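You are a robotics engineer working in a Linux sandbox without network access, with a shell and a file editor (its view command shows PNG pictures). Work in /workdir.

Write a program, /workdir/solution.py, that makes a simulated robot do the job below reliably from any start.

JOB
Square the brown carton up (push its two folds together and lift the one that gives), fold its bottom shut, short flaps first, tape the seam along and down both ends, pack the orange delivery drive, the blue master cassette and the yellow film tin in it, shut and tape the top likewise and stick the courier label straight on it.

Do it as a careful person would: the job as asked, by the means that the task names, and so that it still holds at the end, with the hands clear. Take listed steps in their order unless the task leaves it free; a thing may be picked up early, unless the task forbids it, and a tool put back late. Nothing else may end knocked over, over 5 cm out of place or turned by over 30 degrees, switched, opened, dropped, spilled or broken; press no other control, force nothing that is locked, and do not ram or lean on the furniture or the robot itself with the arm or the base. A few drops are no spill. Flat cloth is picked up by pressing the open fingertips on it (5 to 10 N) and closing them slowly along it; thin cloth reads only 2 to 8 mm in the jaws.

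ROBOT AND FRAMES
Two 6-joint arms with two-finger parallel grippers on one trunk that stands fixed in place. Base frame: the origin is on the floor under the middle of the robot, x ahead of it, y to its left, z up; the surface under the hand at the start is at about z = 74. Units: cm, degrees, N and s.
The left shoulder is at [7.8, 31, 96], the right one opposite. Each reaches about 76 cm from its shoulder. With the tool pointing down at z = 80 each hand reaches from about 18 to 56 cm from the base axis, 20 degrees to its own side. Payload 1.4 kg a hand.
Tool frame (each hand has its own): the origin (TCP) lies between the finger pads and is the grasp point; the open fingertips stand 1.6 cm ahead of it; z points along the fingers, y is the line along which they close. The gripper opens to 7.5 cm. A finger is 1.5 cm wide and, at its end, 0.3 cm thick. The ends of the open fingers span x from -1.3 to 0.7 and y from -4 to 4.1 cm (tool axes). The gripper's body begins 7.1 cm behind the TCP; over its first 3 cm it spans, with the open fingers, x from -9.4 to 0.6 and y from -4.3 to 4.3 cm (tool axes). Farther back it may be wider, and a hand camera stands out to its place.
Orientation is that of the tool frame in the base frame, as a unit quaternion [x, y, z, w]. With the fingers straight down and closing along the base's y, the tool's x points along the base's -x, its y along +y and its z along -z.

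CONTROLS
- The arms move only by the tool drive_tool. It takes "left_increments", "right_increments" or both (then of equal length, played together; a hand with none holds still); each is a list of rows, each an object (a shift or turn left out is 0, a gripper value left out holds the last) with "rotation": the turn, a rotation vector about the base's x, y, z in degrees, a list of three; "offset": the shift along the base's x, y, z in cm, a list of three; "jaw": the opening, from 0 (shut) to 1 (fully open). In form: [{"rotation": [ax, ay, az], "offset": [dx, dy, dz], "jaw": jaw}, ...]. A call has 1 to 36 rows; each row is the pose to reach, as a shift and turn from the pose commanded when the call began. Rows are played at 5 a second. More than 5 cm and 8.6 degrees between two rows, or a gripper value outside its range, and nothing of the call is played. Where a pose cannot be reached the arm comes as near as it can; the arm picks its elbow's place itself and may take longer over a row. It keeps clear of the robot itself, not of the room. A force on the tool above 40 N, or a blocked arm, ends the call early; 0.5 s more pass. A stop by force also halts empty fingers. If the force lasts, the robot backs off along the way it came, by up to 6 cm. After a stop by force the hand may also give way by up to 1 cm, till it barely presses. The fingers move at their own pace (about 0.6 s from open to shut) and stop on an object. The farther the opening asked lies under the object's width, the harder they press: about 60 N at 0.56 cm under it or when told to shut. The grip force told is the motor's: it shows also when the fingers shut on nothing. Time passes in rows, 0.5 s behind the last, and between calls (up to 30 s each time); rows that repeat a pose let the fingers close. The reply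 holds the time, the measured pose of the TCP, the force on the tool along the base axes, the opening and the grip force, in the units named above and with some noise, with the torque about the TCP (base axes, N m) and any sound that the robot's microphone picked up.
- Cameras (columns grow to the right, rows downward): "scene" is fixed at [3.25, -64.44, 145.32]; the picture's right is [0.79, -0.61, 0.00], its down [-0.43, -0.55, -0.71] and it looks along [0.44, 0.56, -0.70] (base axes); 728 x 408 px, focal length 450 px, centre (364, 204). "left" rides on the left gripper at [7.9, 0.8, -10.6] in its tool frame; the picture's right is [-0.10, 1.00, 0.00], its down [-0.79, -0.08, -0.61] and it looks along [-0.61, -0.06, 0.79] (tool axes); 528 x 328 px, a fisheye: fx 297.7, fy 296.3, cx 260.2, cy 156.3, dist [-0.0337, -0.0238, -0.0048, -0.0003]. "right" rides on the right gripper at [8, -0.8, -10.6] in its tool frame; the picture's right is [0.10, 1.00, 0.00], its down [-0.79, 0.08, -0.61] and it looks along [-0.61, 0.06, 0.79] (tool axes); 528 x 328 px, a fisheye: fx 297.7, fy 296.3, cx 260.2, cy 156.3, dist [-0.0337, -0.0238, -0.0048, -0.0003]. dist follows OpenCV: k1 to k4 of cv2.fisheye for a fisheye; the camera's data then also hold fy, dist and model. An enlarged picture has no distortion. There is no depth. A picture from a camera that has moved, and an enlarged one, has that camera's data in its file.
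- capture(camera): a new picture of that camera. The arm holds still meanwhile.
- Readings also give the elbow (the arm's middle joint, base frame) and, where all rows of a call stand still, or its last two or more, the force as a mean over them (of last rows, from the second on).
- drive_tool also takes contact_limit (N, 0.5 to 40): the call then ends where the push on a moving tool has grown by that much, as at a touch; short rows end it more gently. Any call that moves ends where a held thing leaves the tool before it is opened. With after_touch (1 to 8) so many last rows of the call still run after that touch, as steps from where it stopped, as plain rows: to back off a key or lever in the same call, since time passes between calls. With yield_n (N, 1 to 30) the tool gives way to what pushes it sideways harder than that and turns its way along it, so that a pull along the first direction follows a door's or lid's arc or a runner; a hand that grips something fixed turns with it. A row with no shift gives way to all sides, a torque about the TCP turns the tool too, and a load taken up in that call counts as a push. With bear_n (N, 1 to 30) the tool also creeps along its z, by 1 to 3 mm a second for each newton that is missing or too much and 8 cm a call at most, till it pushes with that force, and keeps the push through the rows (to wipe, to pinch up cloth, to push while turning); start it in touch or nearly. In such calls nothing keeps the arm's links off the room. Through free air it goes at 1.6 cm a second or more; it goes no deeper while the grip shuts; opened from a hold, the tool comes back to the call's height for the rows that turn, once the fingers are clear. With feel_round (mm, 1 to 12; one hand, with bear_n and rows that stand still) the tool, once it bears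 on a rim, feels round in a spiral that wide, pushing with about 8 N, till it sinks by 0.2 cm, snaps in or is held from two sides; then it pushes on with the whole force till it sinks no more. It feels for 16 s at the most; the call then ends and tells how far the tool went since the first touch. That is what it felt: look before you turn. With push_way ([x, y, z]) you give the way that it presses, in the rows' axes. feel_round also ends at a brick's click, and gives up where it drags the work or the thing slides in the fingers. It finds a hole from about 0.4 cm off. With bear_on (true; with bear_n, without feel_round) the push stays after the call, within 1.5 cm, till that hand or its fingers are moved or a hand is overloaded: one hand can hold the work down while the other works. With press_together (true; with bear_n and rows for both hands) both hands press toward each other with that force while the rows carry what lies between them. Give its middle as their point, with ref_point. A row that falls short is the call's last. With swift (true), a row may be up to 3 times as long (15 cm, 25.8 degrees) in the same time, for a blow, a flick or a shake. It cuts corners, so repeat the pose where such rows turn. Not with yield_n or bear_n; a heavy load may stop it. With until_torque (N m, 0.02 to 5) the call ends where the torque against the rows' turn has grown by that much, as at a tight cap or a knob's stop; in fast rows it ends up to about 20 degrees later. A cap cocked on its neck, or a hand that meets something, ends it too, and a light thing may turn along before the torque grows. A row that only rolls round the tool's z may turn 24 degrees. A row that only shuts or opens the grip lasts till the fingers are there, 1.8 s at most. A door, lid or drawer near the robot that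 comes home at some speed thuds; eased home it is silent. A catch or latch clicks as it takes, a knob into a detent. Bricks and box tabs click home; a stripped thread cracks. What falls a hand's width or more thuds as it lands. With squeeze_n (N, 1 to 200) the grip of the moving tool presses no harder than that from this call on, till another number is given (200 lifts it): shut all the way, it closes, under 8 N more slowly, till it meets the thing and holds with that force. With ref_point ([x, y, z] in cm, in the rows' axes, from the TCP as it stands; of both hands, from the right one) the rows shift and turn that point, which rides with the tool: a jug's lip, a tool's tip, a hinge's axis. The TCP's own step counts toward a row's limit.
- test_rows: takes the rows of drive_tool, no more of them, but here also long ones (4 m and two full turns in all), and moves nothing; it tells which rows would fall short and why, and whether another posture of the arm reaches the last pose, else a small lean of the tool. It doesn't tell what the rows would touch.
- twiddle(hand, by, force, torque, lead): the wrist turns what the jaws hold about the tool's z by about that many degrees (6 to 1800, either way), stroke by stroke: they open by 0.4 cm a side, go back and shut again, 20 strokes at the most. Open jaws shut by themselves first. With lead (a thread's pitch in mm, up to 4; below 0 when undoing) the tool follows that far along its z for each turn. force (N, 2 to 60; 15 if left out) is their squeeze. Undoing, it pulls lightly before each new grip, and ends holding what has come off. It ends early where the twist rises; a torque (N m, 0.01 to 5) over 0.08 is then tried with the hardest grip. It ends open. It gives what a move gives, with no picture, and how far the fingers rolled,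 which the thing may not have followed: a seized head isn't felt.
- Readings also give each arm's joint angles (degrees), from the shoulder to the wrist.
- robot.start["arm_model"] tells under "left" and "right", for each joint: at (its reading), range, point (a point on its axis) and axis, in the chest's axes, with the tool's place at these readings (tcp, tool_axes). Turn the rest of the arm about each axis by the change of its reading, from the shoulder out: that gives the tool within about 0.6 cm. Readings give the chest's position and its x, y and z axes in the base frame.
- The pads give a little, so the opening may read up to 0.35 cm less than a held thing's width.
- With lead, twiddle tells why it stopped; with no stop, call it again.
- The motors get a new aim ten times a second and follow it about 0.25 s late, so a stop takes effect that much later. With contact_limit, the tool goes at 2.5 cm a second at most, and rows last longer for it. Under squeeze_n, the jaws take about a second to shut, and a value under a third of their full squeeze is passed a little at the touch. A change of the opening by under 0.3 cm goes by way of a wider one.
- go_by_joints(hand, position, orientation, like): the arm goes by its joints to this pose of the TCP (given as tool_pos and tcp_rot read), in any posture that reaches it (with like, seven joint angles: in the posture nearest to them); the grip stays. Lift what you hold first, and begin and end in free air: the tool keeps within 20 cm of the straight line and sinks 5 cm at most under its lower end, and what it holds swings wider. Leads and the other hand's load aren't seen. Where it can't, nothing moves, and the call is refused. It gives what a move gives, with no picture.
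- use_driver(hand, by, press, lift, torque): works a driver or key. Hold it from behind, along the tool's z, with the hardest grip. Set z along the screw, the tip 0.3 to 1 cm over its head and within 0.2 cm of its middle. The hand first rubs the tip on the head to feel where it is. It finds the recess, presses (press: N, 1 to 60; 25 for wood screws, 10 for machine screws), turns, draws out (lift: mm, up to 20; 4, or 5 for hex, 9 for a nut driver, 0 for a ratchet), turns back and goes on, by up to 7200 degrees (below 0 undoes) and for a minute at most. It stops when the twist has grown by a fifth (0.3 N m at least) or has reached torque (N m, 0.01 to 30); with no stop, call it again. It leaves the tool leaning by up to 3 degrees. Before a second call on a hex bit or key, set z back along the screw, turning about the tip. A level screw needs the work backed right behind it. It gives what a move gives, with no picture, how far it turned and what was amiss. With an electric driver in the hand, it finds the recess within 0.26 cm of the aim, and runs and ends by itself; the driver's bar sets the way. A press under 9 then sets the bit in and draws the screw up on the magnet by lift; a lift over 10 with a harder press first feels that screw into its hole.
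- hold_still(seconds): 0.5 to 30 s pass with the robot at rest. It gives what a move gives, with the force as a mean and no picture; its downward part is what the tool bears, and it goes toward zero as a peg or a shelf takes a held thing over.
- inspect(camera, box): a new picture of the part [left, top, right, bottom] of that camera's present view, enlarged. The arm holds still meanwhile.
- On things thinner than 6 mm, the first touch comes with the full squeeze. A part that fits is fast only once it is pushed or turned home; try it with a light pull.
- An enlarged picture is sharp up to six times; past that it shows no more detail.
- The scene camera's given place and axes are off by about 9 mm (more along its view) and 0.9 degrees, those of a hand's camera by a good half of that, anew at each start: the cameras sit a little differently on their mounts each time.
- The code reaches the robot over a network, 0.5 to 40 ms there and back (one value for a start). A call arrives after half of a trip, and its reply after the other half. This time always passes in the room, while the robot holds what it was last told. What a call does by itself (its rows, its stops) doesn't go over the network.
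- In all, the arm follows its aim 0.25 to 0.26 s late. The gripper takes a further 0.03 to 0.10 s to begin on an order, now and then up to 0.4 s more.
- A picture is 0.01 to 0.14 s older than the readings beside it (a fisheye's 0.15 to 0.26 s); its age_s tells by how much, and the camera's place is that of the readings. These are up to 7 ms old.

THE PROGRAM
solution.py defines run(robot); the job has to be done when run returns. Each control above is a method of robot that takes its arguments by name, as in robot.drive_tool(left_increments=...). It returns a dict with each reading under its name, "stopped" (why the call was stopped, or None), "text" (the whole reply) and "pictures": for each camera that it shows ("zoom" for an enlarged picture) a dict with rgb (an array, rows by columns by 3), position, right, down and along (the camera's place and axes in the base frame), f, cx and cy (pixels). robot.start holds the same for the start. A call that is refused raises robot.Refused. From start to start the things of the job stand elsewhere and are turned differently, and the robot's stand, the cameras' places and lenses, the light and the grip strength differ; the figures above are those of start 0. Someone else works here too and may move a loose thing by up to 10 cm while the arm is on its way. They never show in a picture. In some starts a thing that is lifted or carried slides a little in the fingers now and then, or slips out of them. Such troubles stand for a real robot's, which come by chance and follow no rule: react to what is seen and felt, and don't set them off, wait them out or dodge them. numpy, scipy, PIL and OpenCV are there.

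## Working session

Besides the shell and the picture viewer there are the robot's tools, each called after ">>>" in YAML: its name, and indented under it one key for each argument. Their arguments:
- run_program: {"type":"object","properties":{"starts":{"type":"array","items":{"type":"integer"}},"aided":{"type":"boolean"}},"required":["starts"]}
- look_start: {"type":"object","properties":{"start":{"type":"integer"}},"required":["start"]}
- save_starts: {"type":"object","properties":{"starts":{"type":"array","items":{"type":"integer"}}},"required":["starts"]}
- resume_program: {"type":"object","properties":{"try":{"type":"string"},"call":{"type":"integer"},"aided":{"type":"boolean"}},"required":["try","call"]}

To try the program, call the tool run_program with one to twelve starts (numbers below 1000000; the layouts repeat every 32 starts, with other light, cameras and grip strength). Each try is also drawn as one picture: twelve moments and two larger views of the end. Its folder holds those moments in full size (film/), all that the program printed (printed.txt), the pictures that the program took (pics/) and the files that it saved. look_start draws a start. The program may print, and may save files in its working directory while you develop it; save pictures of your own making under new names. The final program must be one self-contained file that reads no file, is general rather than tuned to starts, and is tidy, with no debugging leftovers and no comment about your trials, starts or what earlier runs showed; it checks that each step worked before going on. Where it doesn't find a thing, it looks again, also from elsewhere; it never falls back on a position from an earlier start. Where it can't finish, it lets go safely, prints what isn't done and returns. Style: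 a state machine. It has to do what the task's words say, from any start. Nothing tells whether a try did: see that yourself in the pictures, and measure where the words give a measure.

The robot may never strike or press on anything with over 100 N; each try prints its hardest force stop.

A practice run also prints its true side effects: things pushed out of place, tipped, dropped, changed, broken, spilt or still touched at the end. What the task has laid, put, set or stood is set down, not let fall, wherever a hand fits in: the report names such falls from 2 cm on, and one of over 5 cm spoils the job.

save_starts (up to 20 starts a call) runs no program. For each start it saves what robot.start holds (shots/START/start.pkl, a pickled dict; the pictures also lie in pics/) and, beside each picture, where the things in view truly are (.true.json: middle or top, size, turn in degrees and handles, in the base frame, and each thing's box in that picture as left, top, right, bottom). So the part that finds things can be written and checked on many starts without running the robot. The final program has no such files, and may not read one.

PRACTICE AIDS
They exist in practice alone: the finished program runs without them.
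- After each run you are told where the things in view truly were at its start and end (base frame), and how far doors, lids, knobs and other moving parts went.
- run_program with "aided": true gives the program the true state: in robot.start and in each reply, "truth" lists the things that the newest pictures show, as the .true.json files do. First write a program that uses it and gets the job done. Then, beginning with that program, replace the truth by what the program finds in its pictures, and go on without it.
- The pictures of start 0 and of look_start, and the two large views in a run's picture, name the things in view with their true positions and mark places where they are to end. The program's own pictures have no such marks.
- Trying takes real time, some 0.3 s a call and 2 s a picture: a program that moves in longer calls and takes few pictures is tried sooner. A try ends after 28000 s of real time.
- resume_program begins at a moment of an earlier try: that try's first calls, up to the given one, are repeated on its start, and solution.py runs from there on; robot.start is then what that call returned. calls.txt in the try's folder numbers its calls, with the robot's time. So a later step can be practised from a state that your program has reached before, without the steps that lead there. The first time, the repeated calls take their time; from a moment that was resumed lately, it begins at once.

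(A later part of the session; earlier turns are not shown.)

View /workdir/tmp/a.png

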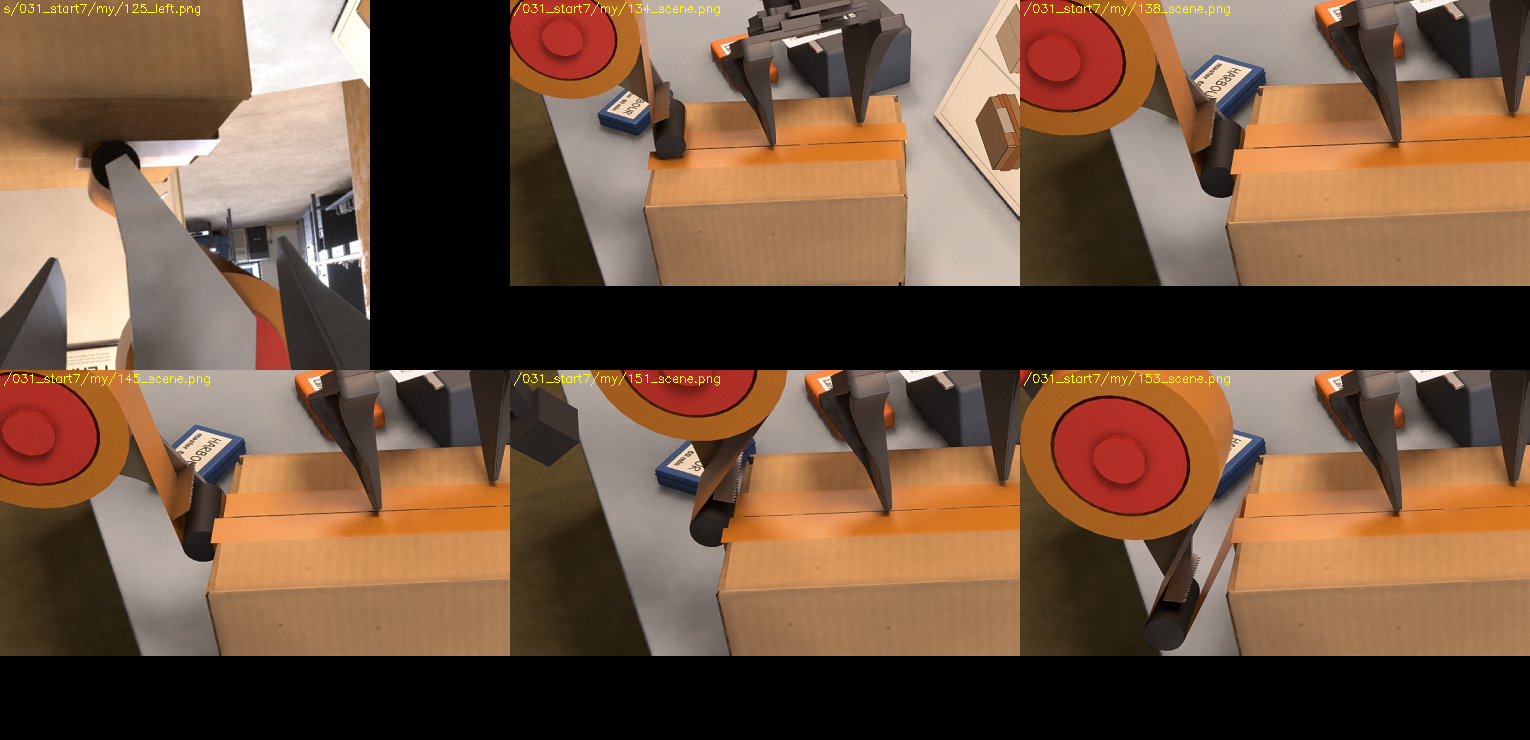

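```bash
cd /workdir && ls && ls exp src tools && wc -l src/* exp/* tools/*.py
```

```text
exp
pics
runs
shots
solution.py
src
start0
tmp
tools
exp:
e1.py
e10.py
e11.py
e12.py
e13.py
e14.py
e15.py
e16.py
e17.py
e18.py
e19.py
e2.py
e3.py
e4.py
e5.py
e6.py
e7.py
e8.py
e9.py
gun.py

src:
a_core.py
b_camera.py
z_dev.py

tools:
build.py
last.sh
layouts.json
lib.py
mont.py
replica.py
rrun.py
  261 src/a_core.py
   40 src/b_camera.py
  114 src/z_dev.py
   14 exp/e1.py
   25 exp/e10.py
   13 exp/e11.py
   15 exp/e12.py
   22 exp/e13.py
   28 exp/e14.py
   30 exp/e15.py
   20 exp/e16.py
   50 exp/e17.py
   34 exp/e18.py
   38 exp/e19.py
   18 exp/e2.py
   24 exp/e3.py
   40 exp/e4.py
   24 exp/e5.py
   22 exp/e6.py
   16 exp/e7.py
   33 exp/e8.py
   22 exp/e9.py
   23 exp/gun.py
   14 tools/build.py
   70 tools/lib.py
   19 tools/mont.py
  136 tools/replica.py
   20 tools/rrun.py
 1185 total
```

```bash
cd /workdir && cat src/a_core.py src/b_camera.py src/z_dev.py
```

```text
import math

import cv2
import numpy as np
from scipy.optimize import least_squares
from scipy.spatial.transform import Rotation

X, Y, Z = np.eye(3)
HANDS = ("left", "right")
DOWN = np.diag([-1.0, 1.0, -1.0])


def vec(*values):
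    return np.array(values, float)


def unit(v):
    v = np.asarray(v, float)
    return v / np.linalg.norm(v)


def turn(axis, degrees):
    """Rotation matrix about an axis."""
    return cv2.Rodrigues(unit(axis) * math.radians(degrees))[0]


def from_rotvec(degrees):
    return cv2.Rodrigues(np.radians(np.asarray(degrees, float)))[0]


def to_rotvec(matrix):
    return Rotation.from_matrix(matrix).as_rotvec(degrees=True)


def wrap(degrees, period=360.0):
    return (degrees + period / 2) % period - period / 2


def heading(v):
    return math.degrees(math.atan2(v[1], v[0]))


class Pose:
    """A rigid frame: origin p and axes R (as columns)."""

    def __init__(self, p=(0, 0, 0), R=np.eye(3)):
        self.p = np.array(p, float)
        self.R = np.array(R, float)

    def __matmul__(self, other):
        if isinstance(other, Pose):
            return Pose(self.p + self.R @ other.p, self.R @ other.R)
        return np.asarray(other, float) @ self.R.T + self.p

    def inv(self):
        return Pose(-self.R.T @ self.p, self.R.T)

    def shifted(self, offset):
        return Pose(self.p + offset, self.R)

    def turned(self, R, about):
        return Pose(about + R @ (self.p - about), R @ self.R)

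    def toward(self, other, share):
        spin = from_rotvec(share * to_rotvec(other.R @ self.R.T))
        return Pose(self.p + share * (other.p - self.p), spin @ self.R)

    def gap(self, other):
        """Distance and angle to another pose."""
        return np.linalg.norm(other.p - self.p), np.linalg.norm(to_rotvec(other.R @ self.R.T))


def placing(local, at, R):
    """The pose with axes R whose point `local` lies at `at`."""
    return Pose(np.asarray(at, float) - R @ np.asarray(local, float), R)


class ArmModel:
    """Kinematics of one arm in the base frame."""

    USED = [0, 1, 3, 4, 5, 6]
    STIFFNESS = np.radians([8000.0, 8000.0, 8000.0, 1000.0, 1000.0, 1000.0])  # N cm per degree
    SHOULDER, UPPER, FORE, CUFF, WRIST = (2.0, 0.0, 4.09), 26.4, (24.5, 6.0), 7.4, (-4.39, 0.0, -16.62)

    def __init__(self, model, chest):
        self.at = np.array(model["at"], float)[self.USED]
        self.low, self.high = np.array(model["range"], float)[self.USED].T
        self.high[3] -= 6.0  # the wrist meets the forearm before its stop
        self.points = chest @ np.array(model["point"], float)[self.USED]
        self.axes = np.array([chest.R @ unit(model["axis"][k]) for k in self.USED])
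        axes = Rotation.from_matrix(np.array(model["tool_axes"]).T).as_matrix()
        self.tool = chest @ Pose(model["tcp"], axes)

    def chain(self, joints):
        """Tool pose, and each joint's point and axis."""
        R, p = np.eye(3), np.zeros(3)
        points, axes = np.empty((6, 3)), np.empty((6, 3))
        for k, angle in enumerate(np.radians(joints - self.at)):
            points[k], axes[k] = R @ self.points[k] + p, R @ self.axes[k]
            R = R @ cv2.Rodrigues(self.axes[k] * angle)[0]
            p = points[k] - R @ self.points[k]
        return Pose(p, R) @ self.tool, points, axes

    def posture(self, goal):
        """Joint angles for a pose in closed form, whatever the joints' ranges."""
        wrist, base = goal @ self.WRIST, self.points[0]
        swing = heading(wrist - base)
        plane = turn(Z, swing)
        x, _, z = (plane.T @ goal.R).T
        pitch = heading((z[0], -z[2]))
        level = turn(Y, pitch) @ -Z
        roll = heading((level @ x, np.cross(level, x) @ z))
        out, _, up = plane.T @ (wrist - base) - self.SHOULDER - self.CUFF * turn(Y, pitch) @ X
        upper, fore = self.UPPER, math.hypot(*self.FORE)
        bend = math.acos(np.clip((out ** 2 + up ** 2 - upper ** 2 - fore ** 2) / (2 * upper * fore), -1, 0.995))
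        lift = heading((up, out)) - heading((upper + fore * math.cos(bend), fore * math.sin(bend)))
        elbow = math.degrees(bend) + heading(self.FORE)
        return vec(swing, lift, elbow, pitch - lift - elbow + 90, math.degrees(math.acos(np.clip(z[1], -1, 1))), roll)

    def solve(self, goal, margin=3.0):
        """Joint angles for a pose, place before turn, and the degrees (1 mm as one) that they miss it by."""
        low, high = self.low + margin, self.high - margin
        joints = np.clip(self.posture(goal), low, high)
        for _ in range(30):
            pose, points, axes = self.chain(joints)
            spin = cv2.Rodrigues(goal.R @ pose.R.T)[0].ravel()
            error = np.concatenate([goal.p - pose.p, 3.0 * spin])
            J = np.vstack([np.cross(axes, pose.p - points).T, 3.0 * axes.T])
            push = J.T @ error
            for _ in range(2):
                step = np.degrees(np.linalg.solve(J.T @ J + (0.05 + error @ error) * np.eye(6), push))
                held = ((joints <= low) & (step < 0)) | ((joints >= high) & (step > 0))
                if not held.any():
                    break
                J[:, held], push[held] = 0.0, 0.0
            if np.abs(step).max() < 0.02:
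                break
            joints = np.clip(joints + step * min(1.0, 25.0 / np.abs(step).max()), low, high)
        return joints, 10 * np.linalg.norm(error[:3]) + math.degrees(np.linalg.norm(spin))

    def room(self, joints):
        """Degrees left to the nearest joint limit."""
        return min((joints - self.low).min(), (self.high - joints).min())


class Arms:
    """Both arms: keeps the last readings and the poses last commanded, and plays paths."""

    def __init__(self, robot):
        self.robot = robot
        self.reading = robot.start
        chest = Pose(robot.start["chest position"], np.array(robot.start["chest axes"]).T)
        self.model = {h: ArmModel(robot.start["arm_model"][h], chest) for h in HANDS}
        self.aim = {h: self.pose(h) for h in HANDS}
        self.load = {h: (0.0, np.zeros(3)) for h in HANDS}  # weight carried, and where in the tool

    def pose(self, hand):
        axes = Rotation.from_quat(self.reading[hand + "_tcp_rot"]).as_matrix()
        return Pose(self.reading[hand + "_tool_pos"], axes)

    def joints(self, hand):
        return np.array(self.reading[hand + "_joint angles"], float)[ArmModel.USED]

    def force(self, hand):
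        return np.array(self.reading.get(hand + "_mean force", self.reading[hand + "_force"]), float)

    def width(self, hand):
        return self.reading[hand + "_width"]

    def pushing(self, hand, pose, force, point=(0, 0, 0)):
        """The aim at which the soft arm rests at `pose` while its tool point exerts `force`."""
        model = self.model[hand]
        joints, _ = model.solve(pose, 4.0)
        rest, points, axes = model.chain(joints)
        weight, centre = self.load[hand]
        torques = np.cross(axes, rest @ point - points) @ np.asarray(force, float)
        torques += np.cross(axes, rest @ centre - points) @ (weight * Z)
        return model.chain(joints + torques / model.STIFFNESS)[0]

    def felt(self, hand, point=(0, 0, 0)):
        """The force on a tool point, from how far the joints have given way."""
        model, joints = self.model[hand], self.joints(hand)
        pose, points, axes = model.chain(joints)
        given = joints - model.solve(self.aim[hand] @ self.pose(hand).inv() @ pose, 0.0)[0]
        weight, centre = self.load[hand]
        given += np.cross(axes, pose @ centre - points) @ (weight * Z) / model.STIFFNESS
        levers = np.cross(axes, pose @ point - points) / model.STIFFNESS[:, None]
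        return np.linalg.lstsq(levers, given, rcond=None)[0]

    def within_reach(self, hand, pose):
        """The pose, leaned as far as the joint limits demand."""
        joints, miss = self.model[hand].solve(pose)
        return pose if miss < 0.3 else self.model[hand].chain(joints)[0]

    def playable(self, rows):
        """The rows brought within reach, and split where a step would be too long."""
        steps = {hand: [self.aim[hand]] for hand in rows}
        for poses in zip(*rows.values()):
            ends = {hand: (steps[hand][-1], self.within_reach(hand, pose)) for hand, pose in zip(rows, poses)}
            parts = max(1, math.ceil(np.max([np.divide(a.gap(b), (4.9, 8.4)) for a, b in ends.values()])))
            for hand, (a, b) in ends.items():
                steps[hand] += [a.toward(b, (k + 1) / parts) for k in range(parts)]
        return {hand: poses[1:] for hand, poses in steps.items()}

    def play(self, rows, jaws=None, **options):
        """Play rows of poses, {hand: [Pose]}; returns why the arms stopped early, or None."""
        jaws = jaws or {}
        rows = self.playable(rows)
        count = len(next(iter(rows.values())))
        size = math.ceil(count / math.ceil(count / 36))
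        for first in range(0, count, size):
            call = {}
            for hand, poses in rows.items():
                begin = self.aim[hand]
                call[hand + "_increments"] = [
                    {"offset": (pose.p - begin.p).tolist(),
                     "rotation": to_rotvec(pose.R @ begin.R.T).tolist(),
                     **({"jaw": float(jaws[hand])} if hand in jaws else {})}
                    for pose in poses[first:first + size]]
            self.reading = self.robot.drive_tool(**call, **options)
            stopped = self.reading["stopped"] or ("out of reach" if "out of reach" in self.reading["text"] else None)
            for hand, poses in rows.items():
                self.aim[hand] = self.pose(hand) if stopped else poses[first:first + size][-1]
            if stopped:
                return stopped
        return None

    def move(self, left=None, right=None, speed=15.0, spin=38.0, jaws=None, dwell=0, **options):
        """Go straight through waypoints (a pose or a list for each hand) at cm/s and degrees/s."""
        paths = {hand: [self.aim[hand]] + (path if isinstance(path, list) else [path])
                 for hand, path in zip(HANDS, (left, right)) if path is not None}
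        legs = max(len(path) for path in paths.values())
        paths = {hand: path + path[-1:] * (legs - len(path)) for hand, path in paths.items()}
        clock = [0.0]
        for k in range(1, legs):
            gaps = np.array([path[k - 1].gap(path[k]) for path in paths.values()])
            clock.append(clock[-1] + max((gaps / (speed, spin)).max(), 1e-3))
        count = math.ceil(5 * clock[-1])
        places = np.interp(np.arange(1, count + 1) / count * clock[-1], clock, np.arange(legs))
        rows = {hand: [] for hand in paths}
        for place in list(places) + [legs - 1] * dwell:
            k = min(int(place), legs - 2)
            for hand, path in paths.items():
                rows[hand].append(path[k].toward(path[k + 1], place - k))
        return self.play(rows, jaws, **options)

    def swing(self, hand, *goals):
        """Waypoints from the present aim through the goals, with the joints turning evenly."""
        model, path = self.model[hand], [self.aim[hand]]
        for goal in goals:
            begin = path[-1]
            first, last = model.solve(begin)[0], model.solve(goal)[0]
            for share in np.arange(1, 8) / 8:
                pose = model.chain(first + share * (last - first))[0]
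                path.append(Pose(begin.p + share * (goal.p - begin.p), pose.R))
            path.append(goal)
        return path[1:]

    def grip(self, rows=1, options=None, **jaws):
        """Set the jaws (0 shut to 1 open) with the arms at rest."""
        return self.play({hand: [self.aim[hand]] * rows for hand in jaws}, jaws, **(options or {}))
class View:
    """A picture with its camera."""

    def __init__(self, picture):
        self.rgb = np.ascontiguousarray(picture["rgb"])
        axes = np.array([picture["right"], picture["down"], picture["along"]], float).T
        self.pose = Pose(picture["position"], Rotation.from_matrix(axes).as_matrix())
        self.focal = vec(picture["f"], picture.get("fy", picture["f"]))
        self.centre = vec(picture["cx"], picture["cy"]) - 0.5
        self.dist = np.array(picture["dist"], float) if picture.get("model") == "fisheye" else None

    def _bent(self, angle):
        return angle * np.polyval([*self.dist[::-1], 1.0], angle ** 2)

    def project(self, points, pose=None):
        """Pixels of base-frame points."""
        local = (pose or self.pose).inv() @ points
        if self.dist is None:
            return local[..., :2] / np.maximum(local[..., 2:], 1e-3) * self.focal + self.centre
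        radius = np.maximum(np.linalg.norm(local[..., :2], axis=-1, keepdims=True), 1e-9)
        angle = np.minimum(np.arctan2(radius, local[..., 2:]), 1.35)
        return local[..., :2] / radius * self._bent(angle) * self.focal + self.centre

    def rays(self, pixels):
        flat = (np.asarray(pixels, float) - self.centre) / self.focal
        if self.dist is not None:
            radius = np.maximum(np.linalg.norm(flat, axis=-1, keepdims=True), 1e-9)
            angles = np.linspace(0, 1.35, 300)
            flat = flat / radius * np.tan(np.interp(radius, self._bent(angles), angles))
        return np.concatenate([flat, np.ones_like(flat[..., :1])], -1) @ self.pose.R.T

    def on_level(self, pixels, height):
        """Where the pixels' rays meet a level plane."""
        rays = self.rays(pixels)
        return self.pose.p + rays * (height - self.pose.p[2]) / np.minimum(rays[..., 2:], -1e-3)

    def sample(self, points, image=None):
        """The picture's colours at a grid of base-frame points; black outside it."""
        pixels = self.project(points).astype(np.float32)
        return cv2.remap(self.rgb if image is None else image, pixels, None, cv2.INTER_LINEAR)

# ---------------- development only ----------------
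import pickle, os, time, glob
np.set_printoptions(precision=2, suppress=True, linewidth=200)
_LOG = None
def log(*a):
    global _LOG
    if _LOG is None: _LOG = open('log.txt', 'a')
    print(*a, file=_LOG, flush=True)

class Spy:
    """Wraps robot: numbers calls, keeps truth, saves everything."""
    def __init__(self, robot, resume=None):
        self._r = robot; self.Refused = robot.Refused; self.start = dict(robot.start); self.n = 0
        self.T = {}; self.rec = []; self.saved = None
        if resume:
            d = glob.glob('/workdir/runs/%03d_*' % resume[0])[0]; self.n = resume[1]
            self.rec = [r for r in pickle.load(open(d + '/rec.pkl', 'rb')) if r['n'] <= self.n]
            if 'arm_model' not in self.start: self.start['arm_model'] = self.rec[0]['reply']['arm_model']
            for r in self.rec:
                self._truth(r['reply'])
            for r in self.rec[::-1]:
                if 'left_tool_pos' in r['reply']:
                    for k, v in r['reply'].items(): self.start.setdefault(k, v)
                    break
            self.saved = self.rec[-1].get('state')
        else:
            self.rec.append(dict(n=0, name='start', args={}, reply=self._strip(self.start)))
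        self._truth(self.start)
    def _strip(self, r):
        r = dict(r); r['pictures'] = {c: {k: v for k, v in p.items() if k != 'rgb'} for c, p in r.get('pictures', {}).items()}
        return r
    def _truth(self, r):
        self.fresh = set()
        for t in r.get('truth', []) or []:
            n = t['name'].replace('brown carton ', '').replace('brown ', ''); self.T[n] = t; self.fresh.add(n)
    def __getattr__(self, name):
        f = getattr(self._r, name)
        def call(**k):
            try: r = f(**k)
            except self.Refused as e:
                self.n += 1; log('REFUSED', name, e); raise
            self.n += 1; self._truth(r)
            self.rec.append(dict(n=self.n, name=name, args=k, reply=self._strip(r)))
            for c, p in r.get('pictures', {}).items():
                os.makedirs('my', exist_ok=True); cv2.imwrite('my/%03d_%s.png' % (self.n, k.get('camera', c)), p['rgb'][:, :, ::-1])
            if r.get('stopped'): log('  #%d stopped: %s' % (self.n, r['stopped']))
            for line in r['text'].split('\n'):
                if not line.startswith(('t:', 'left_', 'right_', 'chest', 'taken', 'stops so far')) and 'joints allow' not in line and 'times; it' not in line and line != r.get('stopped'): log('  #%d' % self.n, line[:200])
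            return r
        return call
    def mark(self, state):
        self.rec[-1]['state'] = state
    def save(self):
        pickle.dump(self.rec, open('rec.pkl', 'wb'))
    def carton(self):
        T = self.T
        def a(n): return ('%d' % T[n]['now'] + ('' if n in self.fresh else '?')) if n in T else '-'
        if 'left wall' not in T: return ''
        try: B, th = true_box(T, self.fresh)
        except Exception: return 'box?'
        return ('box %s y%.0f r%.0f p%.0f th%.0f bot %s top %s' % (','.join('%.1f' % x for x in B.p), heading(B.R[:, 0]) - 90, math.degrees(math.asin(B.R[2, 0])), math.degrees(math.atan2(B.R[2, 1], B.R[2, 2])), th,
            '/'.join(a(w + ' bottom flap') for w in ('left', 'right', 'front', 'back')), '/'.join(a(w + ' top flap') for w in ('left', 'right', 'front', 'back')))).replace('/0?', '/0').replace(' 0?', ' 0').replace(' bot 0/0/0/0', '').replace(' top 0/0/0/0', '')

POINT={h:vec(-0.3,0,1.6) for h in HANDS}
def show(A, tag='', hands=HANDS, box=True):
    s = A.robot
    s.mark({'aim': {h: (A.aim[h].p, A.aim[h].R) for h in HANDS}})
    t = '#%d t%.0f %s ' % (s.n, A.reading['t'], tag)
    for h in hands:
        P = A.pose(h); t += '%s %s r%.0f F%s w%.1f| ' % (h[0].upper(), ','.join('%.1f' % x for x in P @ POINT[h]), P.gap(A.aim[h])[1], ','.join('%d' % round(x) for x in A.felt(h, POINT[h])), A.width(h))
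    log(t, s.carton() if box else '')

def begin(robot, resume=None):
    s = Spy(robot, resume); A = Arms(s)
    if s.saved: A.aim = {h: Pose(*s.saved['aim'][h]) for h in HANDS}
    elif resume: log('no saved aim')
    return s, A

def proj(p,P):
    d=P-p['position']; z=d@p['along']; return p['cx']+p['f']*(d@p['right'])/z, p['cy']+p['f']*(d@p['down'])/z
def snap(s,c,cm=22):
    sc=s.rec[0]['reply']['pictures']['scene']; c=np.array(c,float)
    w=min(203,cm*sc['f']/((c-sc['position'])@sc['along']))
    u,v=proj(sc,c); u=min(max(u,w*1.78),728-w*1.78); v=min(max(v,w),408-w)
    return s.inspect(camera='scene',box=[int(u-w*1.78),int(v-w),int(u+w*1.78),int(v+w)])

def true_box(T, names=None):
    """Carton frame from truth: x to left wall, y front->back, z to top; origin at centre. Returns pose, shear angle."""
    names = names if names is not None else T
    th = next((T[w]['now'] if w != 'back wall' else 180 - T[w]['now'] for w in ('left wall', 'right wall', 'back wall') if w in names), T['left wall']['now'])
    d = vec(-math.cos(math.radians(th)), math.sin(math.radians(th)), 0); n = vec(d[1], -d[0], 0)
    mid = {'front': -6.5 * d - .175 * Y, 'back': 6.5 * d + .175 * Y, 'left': 10 * X + .175 * n, 'right': -10 * X - .175 * n}
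    a, b = [], []
    for k, m in mid.items():
        w = 'carton' if k == 'front' else k + ' wall'
        if w in names: a.append(m); b.append(T[w]['centre'])
        for e, sg in (('top', 1), ('bottom', -1)):
            f = '%s %s flap' % (k, e)
            if f in names: a.append(m + sg * (4.8 if k in ('front', 'back') else 4.45) * Z); b.append(T[f]['pivot'])
    a, b = np.array(a), np.array(b)
    R = Rotation.align_vectors(b - b.mean(0), a - a.mean(0))[0].as_matrix()
    return Pose(b.mean(0) - R @ a.mean(0), R), th

TIP=vec(-0.3,0,1.6)
SIDE={'left':1,'right':-1}
def HP(A,h,p,b=0,phi=0,roll=0,yaw=0,f=(0,0,0),pt=TIP):
    sg=SIDE[h]; POINT[h]=pt
    return A.pushing(h,placing(pt,p,turn(Z,yaw)@turn(Y,-phi)@turn(X,-sg*b)@turn(Z,-sg*roll)@DOWN),f,pt)
def rep(A,t,hands=HANDS):
    s=A.robot; s.mark({'aim': {h: (A.aim[h].p, A.aim[h].R) for h in HANDS}})
    try: B,th=true_box(s.T,s.fresh)
    except Exception: B=Pose()
    log('#%d %s'%(s.n,t),' '.join('%s[%s] F%s|'%(h[0].upper(),','.join('%.1f'%x for x in B.inv()@(A.pose(h)@POINT[h])),','.join('%d'%round(x) for x in A.felt(h,POINT[h]))) for h in hands),s.carton())
```

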